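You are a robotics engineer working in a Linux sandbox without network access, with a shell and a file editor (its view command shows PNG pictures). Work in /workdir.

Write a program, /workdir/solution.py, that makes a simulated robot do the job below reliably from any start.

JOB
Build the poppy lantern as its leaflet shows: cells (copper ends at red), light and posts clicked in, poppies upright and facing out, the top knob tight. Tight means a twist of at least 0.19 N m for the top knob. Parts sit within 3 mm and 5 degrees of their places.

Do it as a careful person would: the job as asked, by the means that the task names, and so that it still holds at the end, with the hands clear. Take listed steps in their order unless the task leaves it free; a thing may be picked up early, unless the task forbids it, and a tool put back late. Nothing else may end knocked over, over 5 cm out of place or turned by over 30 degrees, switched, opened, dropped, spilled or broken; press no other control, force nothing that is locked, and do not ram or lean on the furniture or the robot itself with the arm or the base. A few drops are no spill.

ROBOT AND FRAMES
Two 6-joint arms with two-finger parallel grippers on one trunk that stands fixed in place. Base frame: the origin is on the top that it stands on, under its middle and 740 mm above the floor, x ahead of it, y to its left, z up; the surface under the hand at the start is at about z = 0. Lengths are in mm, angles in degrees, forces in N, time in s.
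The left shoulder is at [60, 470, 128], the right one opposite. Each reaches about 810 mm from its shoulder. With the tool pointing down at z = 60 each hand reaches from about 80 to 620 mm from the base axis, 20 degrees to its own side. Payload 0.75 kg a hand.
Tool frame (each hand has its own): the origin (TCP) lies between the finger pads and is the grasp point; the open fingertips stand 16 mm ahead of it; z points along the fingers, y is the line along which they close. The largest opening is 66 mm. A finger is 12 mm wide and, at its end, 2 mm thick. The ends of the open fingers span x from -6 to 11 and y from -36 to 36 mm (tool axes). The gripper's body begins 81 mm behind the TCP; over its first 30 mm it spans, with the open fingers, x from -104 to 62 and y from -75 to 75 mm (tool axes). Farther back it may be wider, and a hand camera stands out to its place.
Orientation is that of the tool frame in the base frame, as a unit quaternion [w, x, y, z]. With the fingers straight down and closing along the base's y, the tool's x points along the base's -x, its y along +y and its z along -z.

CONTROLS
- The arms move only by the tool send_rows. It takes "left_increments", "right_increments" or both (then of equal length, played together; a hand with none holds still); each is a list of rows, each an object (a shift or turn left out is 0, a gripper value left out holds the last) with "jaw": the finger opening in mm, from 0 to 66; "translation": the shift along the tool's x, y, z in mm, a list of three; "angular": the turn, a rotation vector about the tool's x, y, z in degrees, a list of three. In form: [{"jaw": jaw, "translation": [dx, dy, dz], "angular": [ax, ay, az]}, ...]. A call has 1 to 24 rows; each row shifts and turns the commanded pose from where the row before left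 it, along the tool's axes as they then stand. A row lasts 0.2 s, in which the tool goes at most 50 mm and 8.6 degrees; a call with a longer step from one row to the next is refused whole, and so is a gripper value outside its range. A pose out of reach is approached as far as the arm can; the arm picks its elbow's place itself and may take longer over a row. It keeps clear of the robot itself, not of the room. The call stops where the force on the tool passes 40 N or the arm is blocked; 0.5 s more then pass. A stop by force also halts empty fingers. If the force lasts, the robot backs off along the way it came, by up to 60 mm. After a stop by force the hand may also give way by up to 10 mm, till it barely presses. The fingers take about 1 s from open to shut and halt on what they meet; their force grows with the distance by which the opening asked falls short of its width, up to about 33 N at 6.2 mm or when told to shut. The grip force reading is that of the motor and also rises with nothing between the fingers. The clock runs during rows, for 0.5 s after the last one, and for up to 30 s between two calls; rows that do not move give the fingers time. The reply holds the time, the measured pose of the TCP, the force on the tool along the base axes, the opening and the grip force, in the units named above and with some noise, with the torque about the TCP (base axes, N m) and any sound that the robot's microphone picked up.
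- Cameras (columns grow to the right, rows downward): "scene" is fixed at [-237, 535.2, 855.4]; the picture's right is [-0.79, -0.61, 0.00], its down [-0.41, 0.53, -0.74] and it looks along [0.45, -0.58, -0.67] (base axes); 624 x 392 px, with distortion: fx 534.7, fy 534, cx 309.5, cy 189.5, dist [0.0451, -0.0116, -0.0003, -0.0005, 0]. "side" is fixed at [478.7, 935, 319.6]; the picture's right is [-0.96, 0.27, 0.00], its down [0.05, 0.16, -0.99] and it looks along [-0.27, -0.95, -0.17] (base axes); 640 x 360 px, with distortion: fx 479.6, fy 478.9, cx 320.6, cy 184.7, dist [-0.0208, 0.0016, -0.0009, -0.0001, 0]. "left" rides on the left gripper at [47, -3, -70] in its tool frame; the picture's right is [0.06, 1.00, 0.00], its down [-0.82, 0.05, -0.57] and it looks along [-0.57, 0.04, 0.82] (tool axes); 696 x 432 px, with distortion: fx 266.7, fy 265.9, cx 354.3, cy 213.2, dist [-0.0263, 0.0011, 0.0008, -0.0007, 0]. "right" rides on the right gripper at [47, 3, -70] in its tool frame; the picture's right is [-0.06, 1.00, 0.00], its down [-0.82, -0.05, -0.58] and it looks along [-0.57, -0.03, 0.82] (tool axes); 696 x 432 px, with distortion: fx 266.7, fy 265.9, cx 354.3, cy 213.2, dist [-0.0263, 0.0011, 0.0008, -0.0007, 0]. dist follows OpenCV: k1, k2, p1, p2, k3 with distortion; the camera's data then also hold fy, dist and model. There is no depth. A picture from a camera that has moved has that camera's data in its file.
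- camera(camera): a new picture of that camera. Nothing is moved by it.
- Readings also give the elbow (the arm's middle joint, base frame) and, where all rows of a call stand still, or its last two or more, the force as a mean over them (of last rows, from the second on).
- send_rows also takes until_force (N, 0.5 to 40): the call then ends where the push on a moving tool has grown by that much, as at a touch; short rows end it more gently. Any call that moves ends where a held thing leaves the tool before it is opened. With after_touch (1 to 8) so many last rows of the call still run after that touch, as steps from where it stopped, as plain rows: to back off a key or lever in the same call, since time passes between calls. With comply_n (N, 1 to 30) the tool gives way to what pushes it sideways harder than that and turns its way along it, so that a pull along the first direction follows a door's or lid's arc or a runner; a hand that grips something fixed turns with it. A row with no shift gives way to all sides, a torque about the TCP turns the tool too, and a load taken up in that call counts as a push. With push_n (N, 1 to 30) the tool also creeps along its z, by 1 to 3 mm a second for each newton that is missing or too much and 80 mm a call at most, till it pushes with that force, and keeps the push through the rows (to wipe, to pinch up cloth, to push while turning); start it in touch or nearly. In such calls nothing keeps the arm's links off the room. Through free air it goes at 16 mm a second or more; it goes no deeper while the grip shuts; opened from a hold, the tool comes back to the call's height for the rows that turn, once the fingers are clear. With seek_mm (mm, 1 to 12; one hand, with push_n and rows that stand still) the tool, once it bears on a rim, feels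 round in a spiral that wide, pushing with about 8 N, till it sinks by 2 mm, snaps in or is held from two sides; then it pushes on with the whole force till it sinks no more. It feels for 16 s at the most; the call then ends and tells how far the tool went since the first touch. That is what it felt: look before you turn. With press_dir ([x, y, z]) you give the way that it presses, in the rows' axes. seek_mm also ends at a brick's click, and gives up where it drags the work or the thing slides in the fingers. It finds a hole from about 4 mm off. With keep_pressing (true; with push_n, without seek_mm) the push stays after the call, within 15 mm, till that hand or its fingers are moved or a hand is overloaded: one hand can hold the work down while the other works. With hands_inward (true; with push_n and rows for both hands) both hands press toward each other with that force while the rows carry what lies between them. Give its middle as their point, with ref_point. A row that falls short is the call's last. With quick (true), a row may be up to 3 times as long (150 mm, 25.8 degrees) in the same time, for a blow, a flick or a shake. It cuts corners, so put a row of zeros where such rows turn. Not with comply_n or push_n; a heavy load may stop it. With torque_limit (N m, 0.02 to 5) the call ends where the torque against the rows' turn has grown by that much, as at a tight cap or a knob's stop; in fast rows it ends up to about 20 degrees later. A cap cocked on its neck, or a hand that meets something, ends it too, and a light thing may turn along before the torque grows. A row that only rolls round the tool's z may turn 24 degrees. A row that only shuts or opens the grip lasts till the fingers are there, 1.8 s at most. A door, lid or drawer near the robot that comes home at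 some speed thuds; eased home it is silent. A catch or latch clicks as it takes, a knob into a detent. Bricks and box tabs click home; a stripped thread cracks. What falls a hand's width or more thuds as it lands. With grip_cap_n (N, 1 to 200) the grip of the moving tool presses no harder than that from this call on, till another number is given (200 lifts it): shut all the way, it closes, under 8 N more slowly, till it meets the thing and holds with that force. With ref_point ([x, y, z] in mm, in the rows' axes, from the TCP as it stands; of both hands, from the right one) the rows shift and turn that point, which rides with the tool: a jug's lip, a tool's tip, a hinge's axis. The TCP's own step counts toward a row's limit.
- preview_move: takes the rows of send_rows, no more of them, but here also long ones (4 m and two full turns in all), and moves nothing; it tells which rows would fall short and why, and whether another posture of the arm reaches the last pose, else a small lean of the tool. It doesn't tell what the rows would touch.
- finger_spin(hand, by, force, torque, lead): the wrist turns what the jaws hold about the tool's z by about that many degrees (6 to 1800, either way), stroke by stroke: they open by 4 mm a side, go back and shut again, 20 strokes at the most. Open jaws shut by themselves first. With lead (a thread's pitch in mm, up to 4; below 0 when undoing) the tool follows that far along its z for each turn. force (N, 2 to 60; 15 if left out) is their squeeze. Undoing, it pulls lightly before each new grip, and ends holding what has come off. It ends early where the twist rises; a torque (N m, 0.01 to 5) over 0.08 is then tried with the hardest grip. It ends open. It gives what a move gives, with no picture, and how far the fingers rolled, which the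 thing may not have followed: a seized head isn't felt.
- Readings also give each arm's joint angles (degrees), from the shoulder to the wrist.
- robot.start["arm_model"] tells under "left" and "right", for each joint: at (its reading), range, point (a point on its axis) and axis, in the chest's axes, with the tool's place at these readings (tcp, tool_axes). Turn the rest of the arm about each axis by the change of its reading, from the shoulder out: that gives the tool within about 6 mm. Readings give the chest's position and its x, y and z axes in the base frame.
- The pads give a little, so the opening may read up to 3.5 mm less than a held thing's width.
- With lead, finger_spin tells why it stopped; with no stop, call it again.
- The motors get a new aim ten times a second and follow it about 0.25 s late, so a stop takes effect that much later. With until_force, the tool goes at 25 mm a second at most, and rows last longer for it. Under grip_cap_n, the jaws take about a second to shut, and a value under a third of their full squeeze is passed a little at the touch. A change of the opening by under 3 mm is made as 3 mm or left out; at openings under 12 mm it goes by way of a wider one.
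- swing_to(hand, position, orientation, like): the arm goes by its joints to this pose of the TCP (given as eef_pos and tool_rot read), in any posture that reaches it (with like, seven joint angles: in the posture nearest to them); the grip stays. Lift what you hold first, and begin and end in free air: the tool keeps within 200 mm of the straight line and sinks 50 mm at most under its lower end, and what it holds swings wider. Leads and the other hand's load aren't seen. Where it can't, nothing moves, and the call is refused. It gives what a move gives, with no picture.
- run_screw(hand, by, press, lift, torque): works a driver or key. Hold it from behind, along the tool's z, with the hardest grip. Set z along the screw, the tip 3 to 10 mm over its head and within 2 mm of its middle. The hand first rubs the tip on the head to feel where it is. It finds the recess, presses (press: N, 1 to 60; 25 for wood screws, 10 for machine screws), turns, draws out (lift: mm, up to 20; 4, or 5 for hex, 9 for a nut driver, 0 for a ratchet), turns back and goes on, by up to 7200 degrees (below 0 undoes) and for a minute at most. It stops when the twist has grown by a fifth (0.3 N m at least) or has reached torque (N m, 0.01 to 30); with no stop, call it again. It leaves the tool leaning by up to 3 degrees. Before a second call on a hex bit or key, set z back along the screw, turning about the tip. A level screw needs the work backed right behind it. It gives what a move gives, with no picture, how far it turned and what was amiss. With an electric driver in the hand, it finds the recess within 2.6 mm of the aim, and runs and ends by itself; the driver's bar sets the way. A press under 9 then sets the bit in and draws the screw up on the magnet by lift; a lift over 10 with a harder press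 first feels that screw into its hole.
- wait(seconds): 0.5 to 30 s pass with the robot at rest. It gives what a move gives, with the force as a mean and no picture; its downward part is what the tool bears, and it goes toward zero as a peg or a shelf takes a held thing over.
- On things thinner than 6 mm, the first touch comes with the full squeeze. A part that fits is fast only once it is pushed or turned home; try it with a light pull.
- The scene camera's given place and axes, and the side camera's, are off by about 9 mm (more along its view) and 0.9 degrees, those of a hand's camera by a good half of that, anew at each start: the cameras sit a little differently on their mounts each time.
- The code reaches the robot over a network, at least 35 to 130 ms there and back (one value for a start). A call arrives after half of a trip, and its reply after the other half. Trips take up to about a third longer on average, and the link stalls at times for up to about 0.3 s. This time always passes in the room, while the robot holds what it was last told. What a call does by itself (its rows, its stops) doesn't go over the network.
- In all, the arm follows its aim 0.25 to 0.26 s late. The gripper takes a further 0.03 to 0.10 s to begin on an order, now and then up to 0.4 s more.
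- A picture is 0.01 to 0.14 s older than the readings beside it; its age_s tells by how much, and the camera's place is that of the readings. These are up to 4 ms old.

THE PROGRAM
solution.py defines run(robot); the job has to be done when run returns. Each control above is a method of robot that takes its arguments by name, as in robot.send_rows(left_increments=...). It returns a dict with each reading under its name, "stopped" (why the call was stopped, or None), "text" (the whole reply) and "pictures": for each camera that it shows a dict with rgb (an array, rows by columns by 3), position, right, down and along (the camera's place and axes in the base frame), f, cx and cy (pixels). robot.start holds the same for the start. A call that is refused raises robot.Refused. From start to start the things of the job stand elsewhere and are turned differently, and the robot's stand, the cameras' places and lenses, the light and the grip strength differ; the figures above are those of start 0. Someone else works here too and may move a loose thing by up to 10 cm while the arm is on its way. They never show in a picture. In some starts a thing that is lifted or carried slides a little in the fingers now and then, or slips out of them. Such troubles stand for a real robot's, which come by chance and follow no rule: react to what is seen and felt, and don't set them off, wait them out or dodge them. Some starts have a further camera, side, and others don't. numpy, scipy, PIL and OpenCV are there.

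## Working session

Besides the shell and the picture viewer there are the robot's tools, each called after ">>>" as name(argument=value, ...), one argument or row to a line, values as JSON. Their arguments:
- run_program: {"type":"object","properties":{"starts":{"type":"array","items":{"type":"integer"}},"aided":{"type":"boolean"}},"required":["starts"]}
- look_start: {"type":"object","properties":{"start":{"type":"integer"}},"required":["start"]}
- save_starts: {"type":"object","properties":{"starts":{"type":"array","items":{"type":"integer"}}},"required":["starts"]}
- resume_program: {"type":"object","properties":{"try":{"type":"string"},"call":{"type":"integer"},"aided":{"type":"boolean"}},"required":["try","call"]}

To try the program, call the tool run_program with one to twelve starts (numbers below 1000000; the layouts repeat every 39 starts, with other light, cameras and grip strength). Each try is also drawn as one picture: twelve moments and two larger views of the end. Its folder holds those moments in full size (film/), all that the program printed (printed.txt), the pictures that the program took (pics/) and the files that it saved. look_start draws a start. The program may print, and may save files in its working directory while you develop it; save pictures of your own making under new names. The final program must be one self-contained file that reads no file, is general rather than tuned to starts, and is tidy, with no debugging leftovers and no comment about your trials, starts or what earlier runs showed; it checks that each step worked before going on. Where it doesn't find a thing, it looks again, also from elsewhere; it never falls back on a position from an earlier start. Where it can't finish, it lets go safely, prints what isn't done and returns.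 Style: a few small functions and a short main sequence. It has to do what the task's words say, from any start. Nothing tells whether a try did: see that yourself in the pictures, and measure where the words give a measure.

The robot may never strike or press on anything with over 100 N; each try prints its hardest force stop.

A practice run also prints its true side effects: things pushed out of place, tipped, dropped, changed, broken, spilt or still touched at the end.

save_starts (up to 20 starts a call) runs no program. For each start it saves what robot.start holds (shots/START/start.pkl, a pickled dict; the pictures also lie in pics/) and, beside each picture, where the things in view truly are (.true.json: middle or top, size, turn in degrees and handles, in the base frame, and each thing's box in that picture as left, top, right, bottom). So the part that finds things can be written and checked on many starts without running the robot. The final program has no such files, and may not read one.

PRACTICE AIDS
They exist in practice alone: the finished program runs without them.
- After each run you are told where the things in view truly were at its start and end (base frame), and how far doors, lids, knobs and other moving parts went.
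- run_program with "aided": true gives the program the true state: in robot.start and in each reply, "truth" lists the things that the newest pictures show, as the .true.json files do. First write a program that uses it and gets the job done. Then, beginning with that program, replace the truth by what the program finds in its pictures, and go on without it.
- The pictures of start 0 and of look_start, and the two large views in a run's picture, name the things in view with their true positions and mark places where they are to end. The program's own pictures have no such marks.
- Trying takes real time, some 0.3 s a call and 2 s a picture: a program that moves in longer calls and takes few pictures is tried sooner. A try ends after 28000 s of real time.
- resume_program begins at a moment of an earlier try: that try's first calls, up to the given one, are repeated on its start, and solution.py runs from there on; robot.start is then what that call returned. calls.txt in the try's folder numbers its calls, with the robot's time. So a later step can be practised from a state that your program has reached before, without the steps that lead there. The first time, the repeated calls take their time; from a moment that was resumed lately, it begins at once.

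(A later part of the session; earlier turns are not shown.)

```bash
cd /workdir; cat src/i_plan.py src/x_dev.py src/y4.py
```

```text
# ---------------------------------------------------------------- choosing grasps

LEANS = 0, -15, 15, -30, 30, -45, 45, -60, 60
LYING = turn('y', -90)
HOVER = 55
CLICK = 22


def turns(axis, angles):
    return [turn(axis, angle) for angle in angles]


def grasps(points, frames, leans, beyond, across=3, extra=0):
    """Tool poses from above, the fingertips so far beyond a point, each with a cost; the first point is best."""
    return [(shift(*point) @ frame @ turn('y', lean) @ DOWN @ shift(-across, 0, beyond - 15 - abs(lean) / 30),
             extra + norm(np.subtract(point, points[0])) / 8) for point in points for frame in frames for lean in leans]


class Part:
    """How a kind of thing is handled.

    dip is how far the fingers go down around it; twins are the turns that leave it the same;
    rests are its poses when it is set down on the table for a new grasp;
    press is the force with which it is felt into its seat; spin is how far it may turn about its z in the fingers.
    """

    def __init__(self, kind, width, dip, grasps, twins, rests=(), press=0, spin=0):
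        self.kind, self.width, self.dip, self.grasps, self.twins, self.rests = kind, width, dip, grasps, twins, rests
        self.press, self.spin, self.opening = press, spin, max(width + 11, 17)
        self.body = hand_balls(self.opening)


def crosswise(rolls):
    return [turn('z', roll) @ inv(LYING) @ half for roll in rolls for half in QUARTERS[::2]]


EIGHTHS = turns('z', range(0, 360, 45))
PARTS = {part.kind: part for part in [
    Part(CELL, 14, 15, grasps(block((0, -6, 6, -12, 12), (0,), (0,)), QUARTERS[::2], LEANS[:7], 4.5),
         turns('x', (0, -11, 11, -22, 22, -33, 33)), [E @ shift(z=7) for E in EIGHTHS], CLICK),
    Part(STICK, 18, 19, grasps(block((0,), (0,), (42, 50, 30)), crosswise((0, -14, 14)), LEANS, 5.5)
         + grasps(block((0,), (0,), (42, 30)), crosswise((-27, 27)), LEANS, 3.5, extra=4),
         QUARTERS, [E @ shift(z=10) @ turn('y', -91.5) @ shift(z=-30) for E in EIGHTHS], CLICK, 8),
    Part(POST, 16, 34, grasps([(0, 0, 82)], QUARTERS[:1], LEANS, 11) + grasps([(0, 0, 66)], crosswise((0,)), LEANS, 5),
         QUARTERS, [E @ shift(z=8) @ LYING @ shift(z=-46) for E in EIGHTHS], CLICK),
    Part(PANE, 3, 22, grasps(block((0,), (0, -12, 12), (83,)), QUARTERS[1::2], LEANS, 10), QUARTERS[:1]),
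    Part(FRAME, 21, 25, grasps([(0, 0, 17)], turns('z', (0, 22, 45, 68)), LEANS[:7], 6), QUARTERS, QUARTERS[:1], 9, 2),
    Part(ROOF, 28, 16, grasps([(0, 0, 31)], turns('z', (0, 22, 45, 68)), LEANS[:7], 6), QUARTERS, QUARTERS[:1], 9, 2),
    Part(KNOB, 24, 25, grasps([(0, 0, 14.5)], [turn('z', 22.5)], LEANS, 7, 0), EIGHTHS, QUARTERS[:1])]}


def topside(thing):
    """The roll of a round thing that brings its upper side to +x, where its grasps come from."""
    return turn('z', heading(thing.T[2, :2]) if thing.kind is STICK else 0)


def strain(q, T):
    """How awkward a posture is: by the tool's lean, a stretched elbow and joints near their ends."""
    near = np.maximum(0, 15 - np.minimum(q - LOWEST, HIGHEST - q))
    return 6 * (1 + T[2, 2]) + max(0, 45 - q[2]) / 12 + near.sum() / 10 + abs(q[3]) / 90 + abs(q[5]) / 400


class Planner:
    """Finds the arm and the grasp that take a thing to a seat, if need be by way of another place."""

    def __init__(self, bench, thing):
        self.bench, self.thing, self.part = bench, thing, PARTS[thing.kind]
        self.spaces = {arm: Space(arm, bench.besides(thing)) for arm in bench.arms}
        self.spin = topside(thing)
        self.grasps = [self.spin @ G for G, _ in self.part.grasps]
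        self.extras = [extra for _, extra in self.part.grasps] + [0]
        self.holds = list(itertools.product(bench.arms, range(len(self.grasps))))

    def cost(self, arm, T, depth):
        """What it costs to come straight down to the tool pose T; infinite without reach or room."""
        way, gaps = [], []
        for z in 0, 8, self.part.dip, depth + 25, max(HOVER, depth + 30):
            way.append(arm.solve(shift(z=z) @ T))
            if way[-1] is None:
                return np.inf
        for q in way + [way[3] - RUN_UP]:
            gaps.append(self.spaces[arm].gap(q, self.part.body))
            if gaps[-1] < (2 if len(gaps) > 1 else -1):
                return np.inf
        failures = sum(not apart(T, stop, 60, 20) for stop in arm.failures)
        return strain(way[0], T) + max(0, 1 - gaps[0]) + max(0, 8 - min(gaps[1:])) / 2 + 15 * failures

    def options(self, T, depth, holds):
        """For each hold (arm, grasp's index) that works with the thing at T: its cost and the best twin."""
        found = {}
        for arm, k in holds:
            cost, i = min((self.cost(arm, T @ S @ self.grasps[k], depth), i) for i, S in enumerate(self.part.twins))
            if cost < np.inf:
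                found[arm, k] = cost + self.extras[k] / 2, self.part.twins[i]
        return found

    def stations(self, drop):
        """Free places where the thing can be set down, or let go from that height: near each arm and between them."""
        kind, space = self.thing.kind, self.spaces[self.bench.arms[0]]
        seats = self.bench.empty_seats(kind, (BASE, RACK) if kind is PANE else (STAND,))
        if kind is PANE:
            return seats + [Seat(seat.carrier, seat.place @ QUARTERS[2], seat.depth) for seat in seats]
        spots, radius = block(span(130, 450, 17), span(-380, 160, 28), (drop,)), max(norm(kind.half[:2]), kind.half[2])
        room = np.array([space.clearance(np.array([[x, y, 5, radius]])) for x, y, _ in spots])
        chosen = {np.argmax(np.minimum(room, 45) - norm(spots - (x, y, 0), axis=1) / 6)
                  for x, y in ((230, -120), (330, -280), (200, 20))}
        return seats + [Seat(None, shift(*spots[k]) @ rest @ inv(self.spin), 10)
                        for k in chosen if room[k] > 8 for rest in self.part.rests]

    def detours(self, here, seats, drop):
        """The moves to a station, with what it costs to go on from there."""
        finish, moves = {}, []
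        for seat in seats:
            for h, (cost, _) in self.options(seat.T, seat.depth, self.holds).items():
                finish[h] = min(1.5 * cost, finish.get(h, np.inf))
        useful = sorted(here, key=lambda h: here[h][0])[:12] + sorted(finish, key=finish.get)[:20]
        for seat in self.stations(drop):
            there = self.options(seat.T, seat.depth, dict.fromkeys(useful))
            onward = min((there[h][0] + finish[h] for h in there if h in finish),
                         default=30 + norm(seat.T[:2, 3] - (250, -170)) / 20)
            onward += 4 + 5 * self.thing.hops
            moves += [(here[h][0] + there[h][0] + onward, h, seat, there[h][1]) for h in there if h in here]
        return moves

    def plan(self, seats):
        """The next move toward one of the seats: the arm, its grasp, where to, and the twin to put there.

        After setbacks the choice is varied; after every third failed try the thing is grasped anew.
        """
        thing, held = self.thing, self.thing.grip is not None
        if held:
            here = {(arm, len(self.grasps)): (0, np.eye(4)) for arm in self.bench.arms if arm.load is thing}
            self.grasps.append(inv(thing.grip))
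        else:
            here = self.options(thing.T, thing.seat.depth if thing.seat else 0, self.holds)
        penalty = 1000 * (thing.tries % 4 == 3)
        moves = [(here[h][0] + 1.5 * cost + penalty, h, seat, twin)
                 for seat in seats for h, (cost, twin) in self.options(seat.T, seat.depth, here).items()]
        if min((move[0] for move in moves), default=np.inf) > (14 if held else 10):
            drops = (0, 10, 20) if held and not moves else (0,)
            moves += next(filter(None, (self.detours(here, seats, drop) for drop in drops)), [])
        if not moves:
            raise Trouble(f'no grasp takes the {thing.kind.name} on')
        variety = min(5, thing.tries + max(0, thing.hops - 1) + self.bench.setbacks)
        cost, (arm, k), seat, twin = min(moves, key=lambda move: move[0] + variety * self.bench.rng.random())
        self.total = cost  #dev
        return arm, here[arm, k][1] @ self.grasps[k], seat, twin


import pickle, time, traceback, io, os, sys
np.set_printoptions(suppress=True, linewidth=250, precision=2)
REC = []; NOTES = []
def log(*a):
    s = ' '.join(str(np.round(x, 2) if isinstance(x, (float, np.floating)) else x) for x in a)
    print(' '.join(s.replace('[ ', '[').replace('[ ', '[').replace('[ ', '[').split()).rjust(0) if not s.startswith(' ') else ' ' + ' '.join(s.split()).replace('[ ', '['), flush=True)
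class Spy:
    def __init__(s, robot): s.robot, s.start, s.Refused, s.n, s.known, s.where, s.tcp = robot, robot.start, robot.Refused, 0, set(robot.start), {}, {}; s.cells = {}; s.old = {}; s.track(robot.start)
    def track(s, r):
        for h in 'left', 'right':
            if h + '_eef_pos' in r: s.tcp[h] = np.array(r[h + '_eef_pos'])
        for t in r.get('truth') or []:
            if 'centre' not in t or t['name'].split()[-1] not in 'base pane frame roof cell stick post knob rack stand'.split(): continue
            c = np.array(t['centre'], float); old = s.where.setdefault(t['name'], []); full = len(old) >= {'poppy pane': 4, 'grooved post': 4, 'lantern cell': 2}.get(t['name'], 1)
            d = min((norm(c - o) for o in old), default=1e3)
            if t['name'] == 'lantern cell' and 33 < c[2] < 42 and min(norm(c - p) for p in s.tcp.values()) > 60: s.cells[tuple((c[:2] / 25).round())] = t
            if d > 8:
                if full and c[2] < 110 and min(norm(c - p) for p in s.tcp.values()) > 110 and norm(c[:2] - s.where.get('lantern base', [np.zeros(3)])[-1][:2]) > 75 * (t['name'] != 'lantern base') - 1: log('TRUTH moved', t['name'], min(old, key=lambda o: norm(c - o)), '->', c, 'tilt', t['tilt'], 'call', s.n)
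                old.append(c)
    def __getattr__(s, name):
        def call(**k):
            r = getattr(s.robot, name)(**k); s.n += 1; s.last = r
            if name == 'camera': s.track(r)
            else: s.track({a: b for a, b in r.items() if a != 'truth'})
            extra = {a: b for a, b in r.items() if a not in s.known and a not in ('truth', 'taken') and 'allow a turn' not in a and 'mean force' not in a and not a.startswith('stopped in')}
            fresh = {a: b for a, b in extra.items() if not (isinstance(b, (str, int)) and a != 'heard' and s.old.get(a) == b)}; s.old.update(extra); extra = fresh
            if extra or r.get('stopped'): log('   CALL', s.n, name, str(r.get("stopped"))[:60] + str(r.get("stopped"))[115:260], *extra.values())
            return r
        return call
def keep(tag, views, items):
    REC.append((tag, [(cv2.imencode('.png', v.rgb)[1], v.arm.hand, v.T.copy(), v.tool.copy(), v.focus, v.centre, v.dist, v.arm.width, v.arm.wood, v.arm.mount, [(k.name, g) for k, g in v.load]) for v in views], [(t.kind.name, t.T.copy()) for t in items]))
ALL = {k.name: k for k in list(globals().values()) if isinstance(k, Kind)}
STATES = {}
def checkpoint(B):
    pack = lambda t: t and dict(kind=t.kind.name, T=t.T, grip=t.grip, home=t.home, front=t.front, tries=t.tries, hops=t.hops, seat=t.seat and (t.seat.carrier and t.seat.carrier.kind.name, t.seat.place, t.seat.depth))
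    STATES[B.robot.n] = dict(things=[pack(t) for t in B.things], arms=[dict(offsets=a.offsets, mount=a.mount, wood=a.wood, aim=a.aim, lead=a.lead, adrift=a.adrift, load=pack(a.load)) for a in B.arms])
def restore(B, st):
    def unpack(d):
        if d is None: return None
        t = Thing(ALL[d['kind']], d['T'], d['seat']); t.grip, t.home, t.front, t.tries = d['grip'], d['home'], d.get('front', .5), d.get('tries', 0); t.hops = d.get('hops', 0); return t
    B.things = [unpack(d) for d in st['things']]
    for t in B.things:
        if t.seat: t.seat = Seat(t.seat[0] and B.of_kind(ALL[t.seat[0]])[0], *t.seat[1:])
    for a, d in zip(B.arms, st['arms']): a.__dict__.update(d, load=unpack(d['load']))
    for a in B.arms: a.look()
    B.surveys = 1
job = run
def run(robot):
    spy = Spy(robot)
    try: main(spy)
    except Exception: traceback.print_exc(file=sys.stdout)
    for t in spy.cells.values(): log('CELL', t['centre'], t['tilt'], t['foot_top_z'], t['yaw'])
    pickle.dump(REC, open('rec.pkl', 'wb')); pickle.dump(STATES, open('states.pkl', 'wb'))
    for _ in range(30): print(' ' * 90)
main = job
```

```bash
cd /workdir; cat src/j_build.py
```

```text
# ---------------------------------------------------------------- handling

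TIGHT = .36  # the wrist's reading, friction included, at which the knob's twist is well over 0.19 N m
SLIDES = [shift(*FINGERTIP) @ shift(x, 0, z) @ turn('y', angle) @ inv(shift(*FINGERTIP))
          for x, z, angle in block((-9, -3, 3, 9), (-10, -4, 2, 8, 14), range(-45, 46, 9))]


def state(arm, ref):  #dev
    r = arm.reply; h = arm.hand  #dev
    return untwist(arm.T @ inv(ref))[3:], arm.T[:3, 3] - ref[:3, 3], 'F', np.array(r[h + '_wrist_force']), 'w', arm.width, r[h + '_gripper_force']  #dev


def holds(arm, kind):
    return arm.width > PARTS[kind].width / 3


def shut(arm, kind):
    arm.jaw(0)
    if not holds(arm, kind) or arm.width > PARTS[kind].width + 2:
        raise Trouble(f'the fingers missed the {kind.name}')


def leeway(thing):
    """The ways in which a thing may have shifted between the flat pads, as twists in its own frame."""
    pads = inv(thing.grip) @ shift(*FINGERTIP)
    slides = [untwist(pads @ twist(v) @ inv(pads)) for v in np.diag([2, .2, 2, .3, 2.5, .3])]
    return np.array(slides + [(0, 0, 0, 0, 0, PARTS[thing.kind].spin)])


def fit_grip(thing, views, blockers):
    """The fit of a held thing, which may have slid far in the fingers; the hand's own picture is the last."""
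    kind, tool, ways = thing.kind, views[-1].tool, leeway(thing)
    guesses = [tool @ thing.grip @ turn('z', spin) for spin in ((-16, -8, 0, 8, 16) if PARTS[kind].spin else (0,))]
    fit = best_fit(kind, guesses, ways, views, blockers, shaken=1 + 3 // len(guesses), slack=.15)
    log('  grip', fit.score, fit.seen, untwist(inv(tool @ thing.grip) @ fit.T))  #dev
    if fit.score < .6 or len(views) > 1:
        wide = wide_fit(kind, [tool @ slide @ thing.grip for slide in SLIDES], 1.3 * ways, views, blockers, 10, slack=.15)
        if wide.merit > 1.1 * fit.merit: log('  slid?', wide.score, wide.seen, untwist(inv(tool @ thing.grip) @ wide.T))  #dev
        fit = wide if wide.merit > 1.1 * fit.merit else fit
    return Fit(kind, fit.T, np.full(6, .6), views, blockers, (2.5, 2.5), .15)


def hook_cell(arm, T, copper):
    """Dips the cell's blue end in and draws it to its contact, so that the copper end clears its own.

    copper is the level direction of the copper end; returns the tool pose to go down to.
    """
    arm.plumb(shift(*copper) @ T, 10)
    along = 1
    for _ in range(3):
        gap = (arm.T - T)[:3, 3] @ copper + 1
        if gap > 0:
            along -= min(3, gap + .7)
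            arm.plumb(shift(*along * copper) @ T, 10)
        log('  hook', gap, along, *state(arm, T))  #dev
    return shift(*along * copper) @ T


def lower(arm, T, start, clicks=False):
    """Goes down step by step from that height over the tool pose T, till the load clicks or is borne."""
    z, arm.clicked = start, False
    while not arm.clicked and arm.height(T) > (-4 if clicks else -9) and arm.height(T) - z < 20:
        z -= 10 if 15 < z < start - 17 else 3
        arm.plumb(T, z)
        log('  z', z, *state(arm, T))  #dev
        height = arm.height(T)
        if arm.support > (27 if clicks and height < 7.5 else 17 if 8 < height < start - 17 else 11):
            break


def push_home(arm, T, start, press):
    """Lowers the load into its seat, which the tool pose T stands for; tells whether it got there."""
    clicks = press == CLICK
    lower(arm, T, start, clicks)
    for _ in range(2):
        if press and not arm.clicked and arm.height(T) > (-4 if clicks else 3.5):
            if not arm.adrift:
                arm.plumb(T, arm.height(T) - 1.5)
            arm.feel(press)
            log('  seek', *state(arm, T))  #dev
    if not arm.adrift:
        arm.plumb(T, arm.height(T) - 1)
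    return arm.clicked if clicks else -9 < arm.height(T) < 3.5


def twist_tight(arm):
    """Turns the held knob down its stud, stroke by stroke, till it is tight."""
    for _ in range(16):
        while arm.q[5] < 128:
            arm.roll(22 if arm.torque < .13 else 4)
            if arm.torque > .1: log('  roll', arm.q[5], arm.goal[5] - arm.q[5], arm.torque, arm.width, arm.support)  #dev
            if arm.torque >= TIGHT:
                arm.roll(-2)
                return
        arm.jaw(PARTS[KNOB].opening)
        arm.roll(-270)
        shut(arm, KNOB)
        log('  stroke', arm.T[:3, 3], arm.width, arm.support)  #dev
    raise Trouble('the knob does not get tight')


class Builder(Bench):
    """Takes parts to their seats."""
    last, tight = None, False

    def see(self, thing, views, scale=1.):
        if not self.locate(thing, views, scale):
            keep('lost', views, [thing])  #dev
            if thing.kind in COUNTS and not thing.home:
                self.things.remove(thing)
            raise Trouble(f'the {thing.kind.name} is not where it was')

    def approach(self, arm, thing, G, opening):
        """Brings the fingers over a thing; returns the tool's pose for the grasp G, or None if it lies otherwise."""
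        part, before = PARTS[thing.kind], thing.T
        G = inv(topside(thing)) @ G
        arm.jaw(opening)
        self.go(arm, shift(z=HOVER) @ thing.T @ topside(thing) @ G, HOVER)
        views = [arm.look()]
        if thing.seat and thing.seat.carrier:
            self.locate(thing.seat.carrier, views)
        self.see(thing, views)
        if thing.kind in (CELL, PANE, STICK): log('  facing', facing(thing, views, self.besides(thing)))  #dev
        thing.orient(facing(thing, views, self.besides(thing)))
        if apart(before, thing.T, 12, 25 if thing.kind is STICK else 15):
            return None
        arm.settle(shift(z=part.dip) @ thing.T @ topside(thing) @ G, FINGERTIP, .8)
        self.see(thing, views + [arm.look()], .5)
        keep('pick', views + [arm.view], [thing])  #dev
        return thing.T @ topside(thing) @ G

    def pick(self, arm, thing, G):
        T = self.approach(arm, thing, G, PARTS[thing.kind].opening)
        if T is not None:
            arm.plumb(T, 0, 5)
            log('  down', *state(arm, T))  #dev
            shut(arm, thing.kind)
            log('  shut', *state(arm, T))  #dev
            self.things.remove(thing)
            centred = T @ twist(untwist(inv(T) @ arm.T) * (1, 0, 1, 0, 1, 0))
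            depth = thing.seat.depth if thing.seat else 0
            arm.load, thing.grip, thing.seat = thing, inv(centred) @ thing.T, None
            arm.rise(T, depth + 30)
            log('  up', *state(arm, shift(z=depth + 30) @ T))  #dev
            self.check_grip(arm, [arm.look()])

    def check_grip(self, arm, views):
        """Finds how the load sits in the hand, whose own picture is the last; tells whether it was seen."""
        thing = arm.load
        if not holds(arm, thing.kind):
            raise Trouble(f'the {thing.kind.name} has slipped out')
        fit = fit_grip(thing, views, self.blockers(thing))
        log('  fine', fit.score, fit.seen, untwist(inv(views[-1].tool @ thing.grip) @ fit.T))  #dev
        if fit.score > .55:
            thing.T, thing.grip = fit.T, inv(arm.T) @ fit.T
            if thing.kind in (CELL, PANE, STICK): log('  facing', facing(thing, views, self.blockers(thing)))  #dev
            thing.orient(facing(thing, views, self.blockers(thing)))
        keep('grip', views, [Thing(thing.kind, fit.T)])  #dev
        return fit.score > .55

    def watch(self, arm, seat):
        """The other arm's picture of the load and its seat, from where it tells most, if that arm gets near enough."""
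        other, load = self.other(arm), arm.load
        subjects = [(load.kind, arm.T @ load.grip, leeway(load), self.blockers(load, other)),
                    (self.shape(seat.carrier), seat.carrier.T, FLAT, self.blockers(seat.carrier, other))]

        def worth(T, q):
            of_load, of_carrier = (other.view.moved(T).worth(*subject) for subject in subjects)
            return 2 * of_load + of_carrier - travel(q, other.q) / 100

        point = apply(seat.T, (0, 0, seat.depth + 24))
        choice = self.viewpoints(other, point, 50, (190, 330), (40, 80), (10, 35), seat.depth + 30)
        for T, _ in sorted(choice, key=lambda c: -worth(*c))[:4]:
            if self.reach(other, T):
                return [other.peek()]
        return []

    def sight(self, arm, seat):
        """Measures the seat's carrier and the load in the same pictures; tells whether the load was seen."""
        carrier = seat.carrier
        views = self.watch(arm, seat) + [arm.look()]
        keep('sight', views, [carrier, *self.riders(carrier)])  #dev
        self.see(carrier, views)
        shape, blockers = self.shape(carrier), self.blockers(carrier)
        for view in views:
            fit = Fit(shape, carrier.T, (.7, .7, .7, .25, .25, .25), [view], blockers, (4, 2.5), .01)
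            log('  anchor', view.arm.hand, fit.score, fit.seen, untwist(inv(carrier.T) @ fit.T))  #dev
            if fit.score > .5:
                view.T, view.tool = carrier.T @ inv(fit.T) @ view.T, carrier.T @ inv(fit.T) @ view.tool
        return self.check_grip(arm, views)

    def over_roof(self, arm):
        """How high the tool stands over the roof, by the hand's own picture."""
        roof, = self.of_kind(ROOF)
        fit = best_fit(ROOF, [shift(z=z) @ roof.T for z in (0, 3, 6)], (2, 2, 2, 1, 1, 1), [arm.look()], shaken=2, slack=.01)
        log('  roof', fit.score, fit.seen, untwist(inv(roof.T) @ fit.T), arm.height(fit.T))  #dev
        keep('roof', [arm.view], [Thing(ROOF, fit.T)])  #dev
        return arm.height(fit.T)

    def caught(self, arm, T):
        """Tells by a light pull whether the held knob has caught its thread: then the roof comes along."""
        low, before = arm.height(T), self.over_roof(arm)
        for z in np.arange(low, low + 16, 2):
            arm.plumb(T, z)
            log('  pull', z, *state(arm, T))  #dev
            if arm.height(T) > low + 3:
                break
        if self.over_roof(arm) - before > (arm.height(T) - low) / 2:
            return False
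        lower(arm, T, z)
        return True

    def insert(self, arm, seat, twin):
        """Tries to put the load into a seat on a carrier; returns the tool's pose there, or None."""
        thing, planned = arm.load, seat.T @ twin @ inv(arm.load.grip)
        if not self.sight(arm, seat) or apart(planned, seat.T @ twin @ inv(thing.grip), 12, 6):
            log('REPLAN')  #dev
            return None
        T = shift(*self.rng.uniform(-.8, .8, 2) * min(1, thing.tries)) @ seat.T @ twin @ inv(thing.grip)
        start, copper = seat.depth + 2.5, seat.T[:3, 0] * (1, 1, 0) * (thing.kind is CELL)
        arm.settle(shift(*copper + start * UP) @ T, apply(thing.grip, (0, 0, thing.kind.bottom)), .4)
        if thing.kind is CELL:
            T, start = hook_cell(arm, T, copper), 10
        seated = push_home(arm, T, start, PARTS[thing.kind].press * (seat.carrier.kind is BASE))
        if self.caught(arm, T) if thing.kind is KNOB else seated:
            return T
        log('BLOCKED')  #dev
        keep('blocked', [self.other(arm).look(), arm.look()], [Thing(thing.kind, arm.T @ thing.grip), seat.carrier])  #dev
        arm.rise(T, seat.depth + 25)
        return None

    def set_down(self, arm, seat, twin):
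        T = seat.T @ twin @ inv(arm.load.grip)
        arm.settle(shift(z=seat.depth) @ T, FINGERTIP, 2)
        lower(arm, T, seat.depth)
        return T

    def let_go(self, arm, T, width):
        arm.jaw(width)
        log('  open', *state(arm, T))  #dev
        arm.rise(T @ turn('z', arm.q[5] - inverse(arm.hand, T)[5]), HOVER)

    def place(self, arm, seat, twin):
        """Tries to put the load into a seat; tells whether it has let go of it there."""
        thing = arm.load
        self.go(arm, shift(z=seat.depth + 25) @ seat.T @ twin @ inv(thing.grip), seat.depth + 30)
        T = (self.insert if seat.carrier else self.set_down)(arm, seat, twin)
        if T is None:
            thing.tries += 1
            return False
        arm.load, thing.grip, thing.T, thing.seat, thing.tries = None, None, seat.T, seat, 0
        thing.hops, thing.front = thing.hops + 1, 0 if thing.kind is STICK else thing.front  # the stick may roll
        self.things.append(thing)
        self.let_go(arm, T, PARTS[thing.kind].opening)
        return True

    def sits(self, arm, thing):
        """Tells by new pictures whether a part that has no click lies right in its seat."""
        views = [self.other(arm).look(), arm.look()]
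        self.locate(thing.seat.carrier, views)
        if not self.locate(thing, views):
            self.see(thing, self.circle(arm, thing.middle + (thing.kind.half[2] + 5) * UP, 3))
        log('  placed', 1, 1, untwist(inv(thing.seat.T) @ thing.T))  #dev
        keep('placed', views, [thing, *self.of_kind(BASE)])  #dev
        return thing.kind is KNOB or not apart(thing.seat.T, thing.T, 3.5, 4)

    def advance(self, kind):
        """Moves one part of a kind on: into the lantern, or to a place where it can be grasped better."""
        held = [arm.load for arm in self.arms if arm.load]
        loose = sorted((t for t in self.of_kind(kind) if not t.home), key=lambda t: norm(t.middle - SHOULDER['right']))
        if not held + loose:
            raise Trouble(f'a {kind.name} was not found')
        self.last = thing = min(held + loose, key=lambda t: t is not self.last and t not in held)
        seats = self.empty_seats(kind, (BASE,), thing)
        arm, G, seat, twin = Planner(self, thing).plan(seats)
        if not held:
            log('PICK', thing.kind.name, arm.hand, 'lean', np.degrees(np.arccos(-(thing.T @ G)[2, 2])), seat in seats, 'call', self.robot.n)  #dev
            self.pick(arm, thing, G)
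        elif log('PLACE lean', np.degrees(np.arccos(-(seat.T @ twin @ inv(thing.grip))[2, 2])), seat in seats, 'call', self.robot.n): pass  #dev
        elif self.place(arm, seat, twin) and seat in seats:
            thing.home = PARTS[kind].press == CLICK or self.sits(arm, thing)
            thing.T = seat.T if thing.home else thing.T

    def tighten(self):
        """Grasps the knob on its stud along its axis and turns it tight."""
        knob, = self.of_kind(KNOB)
        planner = Planner(self, knob)
        options = planner.options(knob.T, 0, [(arm, k) for arm, k in planner.holds if planner.grasps[k][2, 2] < -.99])
        if not options:
            raise Trouble('no grasp takes the knob')
        (arm, k), (_, twin) = min(options.items(), key=lambda option: option[1][0])
        log('PICK', 'tighten', arm.hand, 'lean', 0, True, 'call', self.robot.n)  #dev
        self.retire(self.other(arm))
        T = self.approach(arm, knob, twin @ planner.grasps[k], OPEN)
        if T is not None:
            arm.settle(T, FINGERTIP, .8)
            shut(arm, KNOB)
            log('  shut', *state(arm, T))  #dev
            twist_tight(arm)
            self.let_go(arm, T, OPEN)
            views = [arm.look()]
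            self.see(knob.seat.carrier, views)
            self.see(knob, views)
            log('KNOB', untwist(inv(knob.seat.T) @ knob.T))  #dev
            self.tight = (knob.T - knob.seat.T)[2, 3] < -3

    def back_off(self):
        """Opens the hands that have no load, and lifts both."""
        for arm in self.arms:
            arm.note(self.robot.wait(seconds=1))
            arm.load = arm.load if arm.load and holds(arm, arm.load.kind) else None
            if not arm.load and arm.width < 35:
                arm.jaw(arm.width + 11)
            if arm.T[2, 3] < 220:
                arm.glide([Space(arm, self.things).raised(arm.q, 110 if arm.load else 50)], 8)
            if arm.adrift:
                arm.resync()

    def persist(self, step, done, limit):
        """Repeats a step till it is done; after a setback, first finds out how things stand."""
        unsure, self.setbacks = False, 0
        for _ in range(limit):
            try:
                if unsure:
                    self.back_off()
                    self.survey()
                    unsure = False
                if done():
                    return
                checkpoint(self)  #dev
                step()
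            except (Trouble, ValueError, self.robot.Refused) as trouble:
                print(f'Setback: {trouble}.')
                if isinstance(trouble, ValueError): traceback.print_exc(file=sys.stdout)  #dev
                unsure, self.setbacks = True, self.setbacks + 1
                if self.setbacks > 9:
                    break
        raise Trouble('too many tries have failed')

    def missing(self, kind):
        return COUNTS[kind] - sum(t.home for t in self.of_kind(kind))

    def fit_all(self, kind):
        self.persist(lambda: self.advance(kind), lambda: not self.missing(kind), 8 * COUNTS[kind] + 24)

    def put_away(self):
        """Sets down what a hand still holds."""
        for arm in self.arms:
            if arm.load:
                self.place(arm, *Planner(self, arm.load).plan([])[2:])


def run(robot):
    builder = Builder(robot)
    try:
        builder.persist(builder.survey, builder.surveyed, 8)
        for kind in COUNTS:
            builder.fit_all(kind)
        builder.persist(builder.tighten, lambda: builder.tight, 8)
    except (Trouble, robot.Refused) as trouble:
        print(f'Giving up: {trouble}.')
    try:
        builder.persist(builder.put_away, lambda: not any(arm.load for arm in builder.arms), 6)
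        builder.park()
    except (Trouble, robot.Refused) as trouble:
        print(f'The hands may not be clear: {trouble}.')
    undone = [f'{builder.missing(kind)} {kind.name} not fitted' for kind in COUNTS if builder.missing(kind)]
    undone += [] if builder.tight else ['knob not tight']
    print('Not done: ' + ', '.join(undone) + '.' if undone else 'Done: the lantern is built.')
```

```bash
cd /workdir; ls runs | tail -30; cat pr.sh; cat res.sh; cat src/y5.py; cat t71.py; cat t28.py; cat show.py; df -h /workdir | tail -1
```

```text
026_start14
026_start15
026_start18
026_start19
026_start21
026_start23
026_start6
027_start0
027_start1
027_start11
027_start12
027_start3
027_start4
027_start5
027_start8
028_start12
029_start12
030_start12
031_start8
032_start12
033_start12
034_start5
035_start10
035_start20
035_start25
035_start30
035_start32
035_start37
035_start7
035_start8
#!/bin/bash
# pr.sh RUN : one line per pick/place
python - "$@" <<'P'
import sys,re
for r in sys.argv[1:]:
    out='== '+r
    for l in open(f'/workdir/runs/{r}/printed.txt'):
        n=[float(x) for x in re.findall(r'-?\d+\.?\d*',l)]; w=l.split()
        if not w: continue
        if w[0]=='PICK': out+=' |%d %s %s%d'%(n[-1],w[1][:5],w[-7+1][:1] if 0 else ('L' if ' left ' in l else 'R'),n[0])+('' if 'True' in l else '~')
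        elif w[0]=='PLACE': out+=' >%d'%n[0]+('' if 'True' in l else '~')
        elif w[0] in('locate','fine','placed') and n[0]>.62 and max(map(abs,n[2:5]))<2.5 and max(map(abs,n[5:8]))<4: pass
        elif w[0] in('locate','fine','placed','wide','slid?'): out+=' %s%d'%({'locate':w[1][0],'fine':'g','placed':'P','wide':'W','slid?':'S'}[w[0]],100*n[0])+('(%.0f,%.0f)'%(max(map(abs,n[2:5])),max(map(abs,n[5:8]))) if max(map(abs,n[2:5]))>2.5 or max(map(abs,n[5:8]))>4 else '')
        elif w[0]=='seek': out+=' seek%.0f'%n[5]
        elif w[0]=='open': out+=' @%.0f'%n[5]
        elif w[0]=='facing': out+=' f%d'%(100*n[0]) if n[0]<.1 else ''
        elif w[0]=='stroke': out+='.'
        elif w[0]=='roll' and n[2]>.3: out+=' M%.2f'%n[2]
        elif w[0]=='CALL' and ('snap' in l or 'click' in l): out+=' *'
        elif w[0]=='CALL' and 'None 46 N' in l: pass
        elif w[0]=='CALL' and ('sank' in l or w[3]=='None' and w[4].startswith('[')): pass
        elif w[0] in('CALL','TRUTH','Setback:','BLOCKED','REPLAN','Giving','The','Traceback','KNOB','Not','Done','CELL') or 'Error' in w[0] or 'Trouble' in w[0]: out+=' <'+l.strip()[:150]+'>'
    out=re.sub(r' f0|<CELL[^>]*>| [gp][67]\d\([0-7],[0-4]\)|<TRUTH moved lantern cell[^>]*>[^>]*>| [a-zW][56]\d(?= )','',out); print(out[:1800])
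P
#!/bin/bash
# res.sh RUN CALL [extra.py] : build a dev program that goes on with the job from that checkpoint
cd /workdir; cat > src/y8.py <<F
def main(robot):
    global Builder
    B = Builder(robot); restore(B, pickle.load(open('/workdir/runs/$1/states.pkl', 'rb'))[$2])
    B.surveyed = lambda: True
    Builder = lambda r: B
    job(robot)
F
[ -n "$3" ] && cat $3 >> src/y8.py
./build.sh y8
def truth(robot, h='left'):
    r = robot.camera(camera=h)
    return [(t['name'][-4:], *t['centre'], t['yaw']) for t in r['truth'] if t['name'] in ('top knob', 'lantern base', 'lantern roof')]
def roll(arm, angle, step=22, **options):
    count = int(np.ceil(abs(angle) / step)); row = {'angular': [0, 0, round(angle / count, 2)]}
    arm.note(arm.robot.send_rows(**{arm.hand + '_increments': [row] * count}, **options))
    arm.aim[5] += count * row['angular'][2]
def main(robot):
    B = Builder(robot); restore(B, pickle.load(open('/workdir/runs/019_start3/states.pkl', 'rb'))[565])
    arm = B.arms[0]; arm.aim = arm.reading - sag(arm.reading); arm.resync(); T0 = forward('right', [67.39, -0.7, 98.19, 1.36, 82.22, -13.04]); log(arm.q, truth(robot))
    def show(tag):
        r = arm.reply; log(tag, 't', r['time_s'], 'j6', arm.q[5], 'lag', arm.goal[5] - arm.q[5], 'd', arm.T[:3, 3] - T0[:3, 3], 'F', r['right_wrist_force'][2], 'M', r['right_torque'][2], 'w', arm.width)
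    q0 = arm.q[5]; 
    for off in 5, 4, 3, 2.2, 1.5, .8:
        T = shift(y=off) @ T0 @ turn('z', -135 - q0)
        arm.glide([inverse(arm.hand, shift(z=15) @ T)]); arm.settle(shift(z=5) @ T, (0, 0, 20), .3); show('settled')
        for z in 2, -1, -4, -6:
            arm.plumb(T, z)
            if arm.support > 9: break
        show('down'); log(truth(robot))
        arm.rise(T, 9); show('up'); t = truth(robot); log(t)
        if t[1][3] > 146: break
from dev import *
exec(open('src/x_dev.py').read().split('job = run')[0].split('ALL =')[1].join(['ALL =','']))
def load(run,call):
    S=pickle.load(open(f'runs/{run}/states.pkl','rb'))
    st=pickle.load(open('shots/0/start.pkl','rb')); Arm.look=lambda s:None
    B=Builder(Rb(st)); call=max(c for c in S if c<=call); restore(B,S[call])
    for a in B.arms: a.reading=a.aim+sag(a.aim); a.width=PARTS[a.load.kind].width if a.load else OPEN
    return B
if __name__=='__main__':
    B=load('035_start25',153); arm=B.arms[0]; t=arm.load; print(arm.q,arm.T[:3,3],B.arms[1].q, B.arms[1].T[:3,3])
    P=Planner(B,t); _,G,seat,tw=P.plan(B.empty_seats(STICK,(BASE,),t)); T=shift(z=seat.depth+25)@seat.T@tw@inv(t.grip); print(T[:3,3],arm.solve(T))
    sp=Space(arm,B.things); body=hand_balls(arm.width,t); print('gap',sp.gap(arm.q,body),sp.gap(arm.solve(T),body))
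    for z in 40,80,110,130: q=sp.raised(arm.q,z); print(z,q,sp.gap(q,body))
    print([ (t.kind.name,t.T[:3,3]) for t in B.things if t.kind is WALL])
from dev import *
import sys
for k in map(int,sys.argv[1:]):
    st=pickle.load(open(f'shots/{k}/start.pkl','rb')); B=Bench(Rb(st)); B.things=from_truth({str(i):[t] for i,t in enumerate(true_things(k)) if "centre" in t})+[Thing(WALL,shift(y=-580)),Thing(BEYOND,np.eye(4))]
    xm=max(t.middle[0]+(65 if t.kind in(ROOF,FRAME) else 15) for t in B.things if t.kind in(ROOF,FRAME,KNOB)); 
    B.things.append(Thing(LEAFLET,shift(max(490,xm+5),-80)@turn('y',25)))
    for t in B.of_kind(PANE):
        if t.T[0,0]>0: t.T=t.T@QUARTERS[2]
    for t in B.of_kind(CELL):
        if t.T[2,3]>8: t.T[2,3]=max(t.T[2,3],14)
    out=[]; t0=time.time()
    for kind in CELL,STICK,POST,PANE,FRAME,ROOF,KNOB:
        loose=B.of_kind(kind); o=[]
        for n in range(12):
            if not loose: break
            t=min(loose,key=lambda t:(t.seat is None,norm(t.T[:3,3]-SHOULDER['right']))); seats=B.empty_seats(kind,(BASE,),t)
            P=Planner(B,t)
            try: arm,G,seat,twin=P.plan(seats)
            except Trouble: o.append('XXX'); loose.remove(t); B.things.remove(t); B.things.append(Thing(kind,seats[0].T)); continue
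            t.T=seat.T; t.seat=seat; fin=seat in seats
            if P.total>13 or not fin: o.append(f"{arm.hand[0]}{'' if fin else '>'}{P.total:.0f}")
            if fin: loose.remove(t)
        if o: out+=[kind.name.split()[-1],*o]
    print(k,' '.join(out),end=' | ',flush=True)
# show.py RUN tag kind first count [radius] [size] [cols] [z]: overlay crops
from dev import *
run,tag,name,first,count=sys.argv[1:6]; a=[float(x) for x in sys.argv[6:]]+[None]*4; rad,size,cols=a[0] or 80,int(a[1] or 400),int(a[2] or 4)
P=[r for r in rec(run) if r[0] in tag.split(',') and r[2] and r[2][0][0] and r[2][0][0].name.startswith(name)]; print(len(P),[p[0] for p in P][int(first):][:int(count)])
ims=[]
for tag,V,I in P[int(first):][:int(count)]:
    I=[i for i in I if i[0]]; c=apply(I[0][1],I[0][0].middle if a[3] is None else (0,0,a[3]))
    ims+=[draw(v,I,c,rad,size,.6) for v in V]
save('v/a.png',grid(ims,cols))
/dev/vda        252G  7.9G   74G  10% /
```

```bash
cd /workdir; grep -n -v '^ *$' runs/035_start10/printed.txt | grep -n -A45 -m1 'PICK pane' | cut -c1-220 | head -120
```

```text
336:336:PICK pane left lean 3.26 True call 354
337-337: locate rack 0.62 514.65 [-0.36 0.47 -1.05 -0.46 -0.22 -0.02]
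338-338: wide 0.62 514.54 [-0.41 0.47 -1.03 -0.35 -0.14 -0.01]
339-339: locate pane 0.66 112.78 [0.34 -0.34 0.23 0.11 -0.1 0.02]
340-340: facing 0.0
341-341: settle [1.34 -3.42 -0.97] [0.25 0.98 -1.31 -0.85 0.73 1.19]
342-342: settle [0.08 -0.98 -1.24] [0.01 0.42 -0.39 -0.18 0.27 0.24]
343-343: settle [-0.69 -1.5 -0.63] [-0.15 0.28 -0.3 -0.08 0.18 0.06]
344-344: settle [-0. -0.07 -0.52] [0.03 0.23 -0.24 -0.07 0.29 -0.02]
345-345: locate pane 0.64 232.71 [0.06 -0.18 0.23 0.02 -0.05 0.01]
346-346: down [-0.19 -0.25 0.06] [0.23 0.77 0.36] F [0.8 -1.3 5.1] w 17.4 0.0
347-347: shut [0.23 0.16 0.05] [-0.06 1.89 -2.04] F [-4. 5.1 -0.2] w 2.1 28.2
348-348: up [0.5 0.4 -0.04] [-0.17 2.48 -3.58] F [0.6 -0.5 -6.3] w 2.1 29.2
349-349: grip 0.73 153.77 [0.38 -2.71 2.55 -0.96 -0.24 -0.24]
350-350: fine 0.73 152.2 [0.39 -2.68 3.02 -0.87 -0.27 -0.24]
351-351: facing 0.0
352-352:PLACE lean 0.65 True call 369
353-353: locate base 0.72 1281.21 [0.36 0.33 -0.22 0.29 -0.07 -0.03]
354-354: anchor right 0.73 735.26 [-0.18 -0.24 0.22 0.03 0.05 0.01]
355-355: anchor left 0.7 546.06 [0.15 0.19 -0.42 -0. -0.02 -0.01]
356-356: grip 0.72 340.27 [-0.38 1.46 -1.49 1.21 0.07 0.01]
357-357: fine 0.72 341.33 [-0.57 1.51 -1.43 1.19 0.04 0.01]
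358-358: facing 0.28
359-359: settle [-0.48 -3.45 3.71] [0.33 0.91 -2.3 -0.88 1.14 0.69]
360-360: settle [0.76 -0.57 -0.94] [0.12 0.63 -0.9 -0.1 0.54 0.29]
361-361: settle [0.42 0.62 -0.21] [0.05 0.09 -0.12 0.03 0.18 0. ]
362-362: settle [-1.13 0.13 0.36] [-0.01 -0.08 0.06 -0.19 0.04 0.04]
363-363: settle [-0.02 0.25 -1.31] [0. 0.47 -0.55 0.01 0.47 0.1 ]
364-364: z 101.5 [0.24 -0.12 0.06] [0.08 -0.07 98.35] F [2.9 -7.9 5. ] w 2.1 28.6
365-365: z 98.5 [0.14 -0.16 0.04] [0.68 -0.37 97.15] F [3. -6.7 5.5] w 2.1 29.4
366-366: z 95.5 [0.21 -0.01 0.02] [0.69 -0.97 93.63] F [1.6 -8.1 5.7] w 2.1 28.9
367-367: z 92.5 [0.42 0.06 -0.01] [0.6 -1.46 88.64] F [2.5 -9.8 5.8] w 2.1 28.8
368-368: z 89.5 [0.64 0.14 -0.04] [0.42 -1.56 83.74] F [4.2 -14.3 5.7] w 2.1 29.3
369-369: z 86.5 [0.89 0.11 -0.07] [0.34 -1.46 77.96] F [4.6 -17.5 5.5] w 2.1 29.2
370-370: z 76.5 [1.14 0.07 0.07] [0.26 -1.96 67.68] F [5.2 -17.7 5.3] w 2.1 29.1
371-371: z 66.5 [1.15 0.07 0. ] [0.89 -2.36 57.99] F [5.4 -16.9 4.8] w 2.1 28.7
372-372: z 56.5 [1.4 0.04 0.06] [0.71 -2.36 44.81] F [5.3 -20.2 4.3] w 2.1 29.2
373-373: z 46.5 [1.55 -0.03 -0.01] [0.52 -2.07 34.33] F [6.5 -21.3 4.1] w 2.1 29.4
374-374: z 36.5 [1.4 0.04 -0.08] [0.43 -1.97 24.91] F [5.2 -18.5 3.4] w 2.1 29.2
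375-375: z 26.5 [1.26 0.11 -0.13] [0.42 -1.87 17.79] F [4.5 -16.2 3.7] w 2.1 28.6
376-376: z 16.5 [1.15 0.07 -0.09] [0.41 -1.68 9.29] F [3.4 -12.5 3.7] w 2.1 29.0
377-377: z 6.5 [0.89 0.1 -0.03] [0.89 -1.88 3.17] F [2.2 -8.4 3.9] w 2.1 28.9
378-378: z 3.5 [0.79 0.06 -0.05] [0.79 -1.88 1.57] F [0.4 -5.1 4. ] w 2.1 28.8
379-379: z 0.5 [0.68 0.02 -0.17] [0.78 -2.09 -0.93] F [0.9 -4.3 5.2] w 2.1 29.3
380-380: z -2.5 [0.68 0.02 -0.08] [0.77 -1.99 -2.13] F [2.3 -8.2 10. ] w 2.1 29.5
381-381: z -5.5 [0.42 0.04 -0.05] [0.77 -1.99 -2.25] F [1.7 -6.4 13.4] w 2.1 28.8
```

```bash
cd /workdir; ./pr.sh 035_start10 035_start37 | cut -c1-2200; grep -v '^ *$' runs/035_start10/printed.txt | grep -n 'PICK pane\|^ shut\|^ up\|^ down\|TRUTH\|Setback\|locate rack\|^ fine\|^ slid' | sed -n '30,90p' | cut -c1-200
```

```text
== 035_start10 |91 cell R11 >7 * @-2 |127 cell R21 >7 * @-1 |164 light R42~ g65(1,6) >43~ @-3 |189 light R46 l69(3,1) g71(1,9) >45 g56(0,6) <REPLAN> >44 <REPLAN> >44 * @-3 |234 post R0 >0 * seek-3 @-3 |264 post R0 >0 * seek-1 @-1 |296 post R0 >0 * seek2 @2 |331 post R0 <TRUTH moved parts stand [285. -225. 10.] -> [278. -230. 10.] tilt 0 call 341> >0 * seek-1 @-1 |354 pane L3 >0 @-6 |403 pane L15 <TRUTH moved panel rack [318. 137. 10.] -> [310. 143. 10.] tilt 0 call 416> >16 <BLOCKED> >14 @0 |467 pane L15 r49(3,0) W67(8,0) p50(4,2) W52(6,2) <Setback: the pane is not where it was.> |496 pane L15 W48 <TRUTH moved poppy pane [257. 167. 52.] -> [253. 170. 87.] tilt 8 call 509> >15 <CALL 510 send_rows None thud> <TRUTH moved lantern base [237. -47. 21.] -> [221. -69. 21.] tilt 0 call 512> <TRUTH moved poppy pane [205. -14. 74.] -> [147. -267. 2.] tilt 90 call 512> b36(2,5) W48(24,12) <Setback: the base is not where it was.> <TRUTH moved panel rack [117. -50. 142.] -> [124. 53.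 10.] tilt 0 call 534> b34(1,6) W67(23,13) r26(3,2) W27(15,1) >15~ r19(4,3) W20(18,2) <Setback: the rack is not where it was.> r22 W24(15,12) >14~ r22 W22(14,1) <Setback: the rack is not where it was.> r28 W28(12,8) >15~ r19(3,3) W21(10,2) <Setback: the rack is not where it was.> r21(1,5) W23(14,11) >15~ r20 W23(11,3) <Setback: the rack is not where it was.> r16 W19(10,8) >15~ r20 W21(20,2) <Setback: the rack is not where it was.> r28 W28(18,7) >14~ r20 W20(16,2) <Setback: the rack is not where it was.> r28(4,8) W33(18,4) >15~ r20(4,3) W21(16,4) <Setback: the rack is not where it was.> r26(5,1) W28(15,1) >14~ r20 W22(6,2) <Setback: the rack is not where it was.> <Giving up: too many tries have failed.> r21 W22(11,2) <Setback: the rack is not where it was.> r27(4,2) W28(13,4) r21 W21(9,2) <Setback: the ra
== 035_start37 |68 cell R0 >7 * @-1 |100 cell R0 >7 * @-1 |135 light R1~ >1~ @-1 |156 light R48 l69(0,9) g73(1,6) >44 g65(1,9) <REPLAN> >44 * @-4 |199 post R0 >0 * seek-2 @-2 |227 post R0 >0 seek9 seek7 <BLOCKED> >0 * seek-2 @-2 |272 post R0 >1 * seek-1 @-1 |299 post R0 >0 * seek-3 @-3 |328 pane R15 >16 @0 |371 pane L15 r61(4,0) W61(4,0) >15 @-2 |416 pane L15 p52(5,1) W62(8,0) >14 <Setback: row 1 steps farther than a row can; nothing moved.> r67(4,0) >14~ <BLOCKED> >13~ S67 <BLOCKED> >13~ <BLOCKED> >13~ g57(3,1) <BLOCKED> >11~ g56(3,1) <BLOCKED> >11~ S60(7,4) <REPLAN> >6~ <REPLAN> >6~ S60(5,3) g59(6,3) <BLOCKED> >9~ S57(8,4) g57(8,4) <BLOCKED> >6~ S57(3,1) g59(3,1) <BLOCKED> >6~ S56 <BLOCKED> >8~ S42(6,7) g41(6,7) <REPLAN> >8~ S39(19,5) g38(19,5) <REPLAN> >8~ <BLOCKED> >7~ S42(4,6) g42(4,6) <REPLAN> >6~ S57(9,0) g59(9,1) <BLOCKED> >6~ S55(7,9) g55(7,9) <REPLAN> >5~ S39(49,38) g41(49,38) <REPLAN> >5~ S42(20,12) g42(20,13) <REPLAN> >5~ S35(36,26) g34(36,26) <REPLAN> >6~ S55(10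,2) g55(10,2) <REPLAN> >5~ S41(8,14) g41(8,14) <REPLAN> >6~ S41(25,15) g40(25,15) <REPLAN> >6~ S48(10,0) g47(10,1) <REPLAN> >5~ S43(16,11) g42(17,11) <REPLAN> >5~ S34(21,10) g34(21,10) <REPLAN> >6~ S47(13,1) g47(13,1) <REPLAN> >5~ S46(22,18) g46(22,17) <REPLAN> >5~ S53(8,2) g54(8,2) <REPLAN> >5~ g38 <REPLAN> >5~ S45(7,15) g46(7,15) <REPLAN> >5~ S35(62,51) g35(62,51) <REPLAN> >5~ S43(25,14) g42(25,14) <REPLAN> >5~ S37(59,49) g37(59,49) <REPLAN> >6~ S52(12,6) g52(12,6) <REPLAN> >5~ S41(6,15) g41(6,15) <REPLAN> >6~ S33(16,2) g33(16,2) <REPLAN> >6~ S39(53,51) g41(53,51) <REPLAN> >5~ S38(28,25) g39(28,25) <REPLAN> >5~ S45(17,14) g44(17,14) <REPLAN> >6~ g53(7,5) <REPLAN> >5~ S36(57,52) g42(57,53) <REPLAN> >5~ g47(3,2) <REPLAN> >5~ g39(7,3) <REPLAN> >5~ S40(54,48) g38(54,48) <REPLAN> >5~ S53(5,1) g53(5,2) <
260: fine 0.66 166.33 [0.06 0.85 -0.77 0.18 0.05 -0.28]
266: fine 0.68 461.91 [-0.32 -0.26 0.12 -0.13 0.06 0.11]
290: down [-0.15 0.12 0.02] [0.02 0.75 0.29] F [0.8 0.7 4.3] w 27.3 0.0
291: shut [-0.15 0.12 0.02] [0.12 0.75 0.09] F [2.4 1.1 6.3] w 15.3 29.1
292: up [-0.25 0.25 0.07] [-1.57 -0.77 -1.05] F [1.5 1.1 -6.6] w 15.3 28.8
294: fine 0.65 160.67 [0.42 -0.44 -0.51 -0.24 -0.01 -0.15]
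300: fine 0.66 435.51 [0.47 0.23 0.06 -0.02 -0.13 0.13]
318: down [-0.08 -0.06 0.02] [0.15 1.47 -0.02] F [0.7 0.7 4.6] w 27.3 0.2
319: shut [0.17 0.18 0.1 ] [-0.24 1.87 -0.31] F [0.4 1.6 6.2] w 15.3 29.1
320: up [-0.22 0.44 0.06] [-1.94 0.35 -1.95] F [1.8 0.7 -6.3] w 15.3 28.8
321:TRUTH moved parts stand [285. -225. 10.] -> [278. -230. 10.] tilt 0 call 341
323: fine 0.69 166.17 [0.46 0.77 -0.37 0.3 -0.27 -0.29]
329: fine 0.65 427.67 [-0.27 -0.1 0.38 -0.13 0.11 0.09]
336:PICK pane left lean 3.26 True call 354
337: locate rack 0.62 514.65 [-0.36 0.47 -1.05 -0.46 -0.22 -0.02]
346: down [-0.19 -0.25 0.06] [0.23 0.77 0.36] F [0.8 -1.3 5.1] w 17.4 0.0
347: shut [0.23 0.16 0.05] [-0.06 1.89 -2.04] F [-4. 5.1 -0.2] w 2.1 28.2
348: up [0.5 0.4 -0.04] [-0.17 2.48 -3.58] F [0.6 -0.5 -6.3] w 2.1 29.2
350: fine 0.73 152.2 [0.39 -2.68 3.02 -0.87 -0.27 -0.24]
357: fine 0.72 341.33 [-0.57 1.51 -1.43 1.19 0.04 0.01]
386:PICK pane left lean 15.76 True call 403
387: locate rack 0.58 406.63 [2.44 0.06 1.84 0.32 0.01 -0.35]
395: down [0.43 -0.04 -0.06] [-0.01 0.64 0.26] F [1.2 -1.6 4.9] w 17.1 0.0
396: shut [0.39 -0.2 0.01] [1.29 0.83 -0.63] F [1.7 -1. 3.5] w 2.1 29.5
397: up [0.62 -0.13 0.2 ] [-0.18 2.91 -3.08] F [1.5 -1.4 -7.4] w 2.1 29.0
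398:TRUTH moved panel rack [318. 137. 10.] -> [310. 143. 10.] tilt 0 call 416
400: fine 0.74 164.39 [-0.21 2.75 1.88 1.4 0.17 -0.23]
407: fine 0.72 344.67 [-0.99 -3.86 -2.73 -1.79 -0.04 -0.01]
426: fine 0.74 309.78 [0.27 -0.21 0.66 -0.07 0.02 0.12]
453:PICK pane left lean 15.14 True call 467
454: locate rack 0.49 579.1 [-0.38 -3.45 -0.48 0.03 -0.14 0.04]
458:Setback: the pane is not where it was.
461: locate rack 0.68 1438.48 [0.3 -0.14 -0.71 0.24 -0.15 0.05]
483:PICK pane left lean 15.88 True call 496
484: locate rack 0.7 570.76 [-0.16 0.96 -0.34 -0.57 -0.33 -0.31]
492: down [0.45 -0.32 0.04] [0.02 1.06 0.17] F [0.6 0.6 3.5] w 17.4 0.1
493: shut [0.36 0.05 0.08] [0.58 1.67 -1.46] F [2.4 -1.6 5. ] w 2.1 28.8
494: up [0.74 0.48 -0.01] [-1.84 2.92 -6.16] F [3. -1.5 -8.7] w 2.1 29.1
495:TRUTH moved poppy pane [257. 167. 52.] -> [253. 170. 87.] tilt 8 call 509
497: fine 0.71 135.74 [-1. -3.07 2.54 -0.36 0.75 -0.22]
501:TRUTH moved lantern base [237. -47. 21.] -> [221. -69. 21.] tilt 0 call 512
502:TRUTH moved poppy pane [205. -14. 74.] -> [147. -267. 2.] tilt 90 call 512
505:Setback: the base is not where it was.
506:TRUTH moved panel rack [117. -50. 142.] -> [124. 53. 10.] tilt 0 call 534
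510: locate rack 0.26 819.68 [-2.83 0.21 2.02 0.14 0.02 2.22]
535: locate rack 0.19 1052.85 [3.7 -1.35 -1.18 -0.39 0.66 3.37]
537:Setback: the rack is not where it was.
540: locate rack 0.22 269.59 [-0.61 -0.42 0.22 0.33 -0.31 3.7 ]
565: locate rack 0.22 1186.19 [-1.19 -1.09 0.71 0.14 0.31 0.22]
567:Setback: the rack is not where it was.
570: locate rack 0.28 1011.99 [1.81 0.65 -0.34 -0.58 0. -0.18]
594: locate rack 0.19 1125.85 [3.49 1.1 0. -0.09 0.26 3.25]
596:Setback: the rack is not where it was.
599: locate rack 0.21 418.71 [-0.01 -1.06 0.54 0.38 -0.39 4.96]
624: locate rack 0.2 1187.48 [2.12 -0.26 -1.34 0.01 0.02 2.9 ]
626:Setback: the rack is not where it was.
629: locate rack 0.16 306.15 [-2.42 1.31 0.08 0.32 -0.43 3.61]
653: locate rack 0.2 1150.45 [2.17 0.5 0.52 0.34 -0.29 0.91]
655:Setback: the rack is not where it was.
658: locate rack 0.28 923.53 [0.42 2.29 0.57 0.37 -0.2 3.12]
683: locate rack 0.2 1206.38 [-0.11 -1.77 -1.17 0.26 -0.2 3.21]
```

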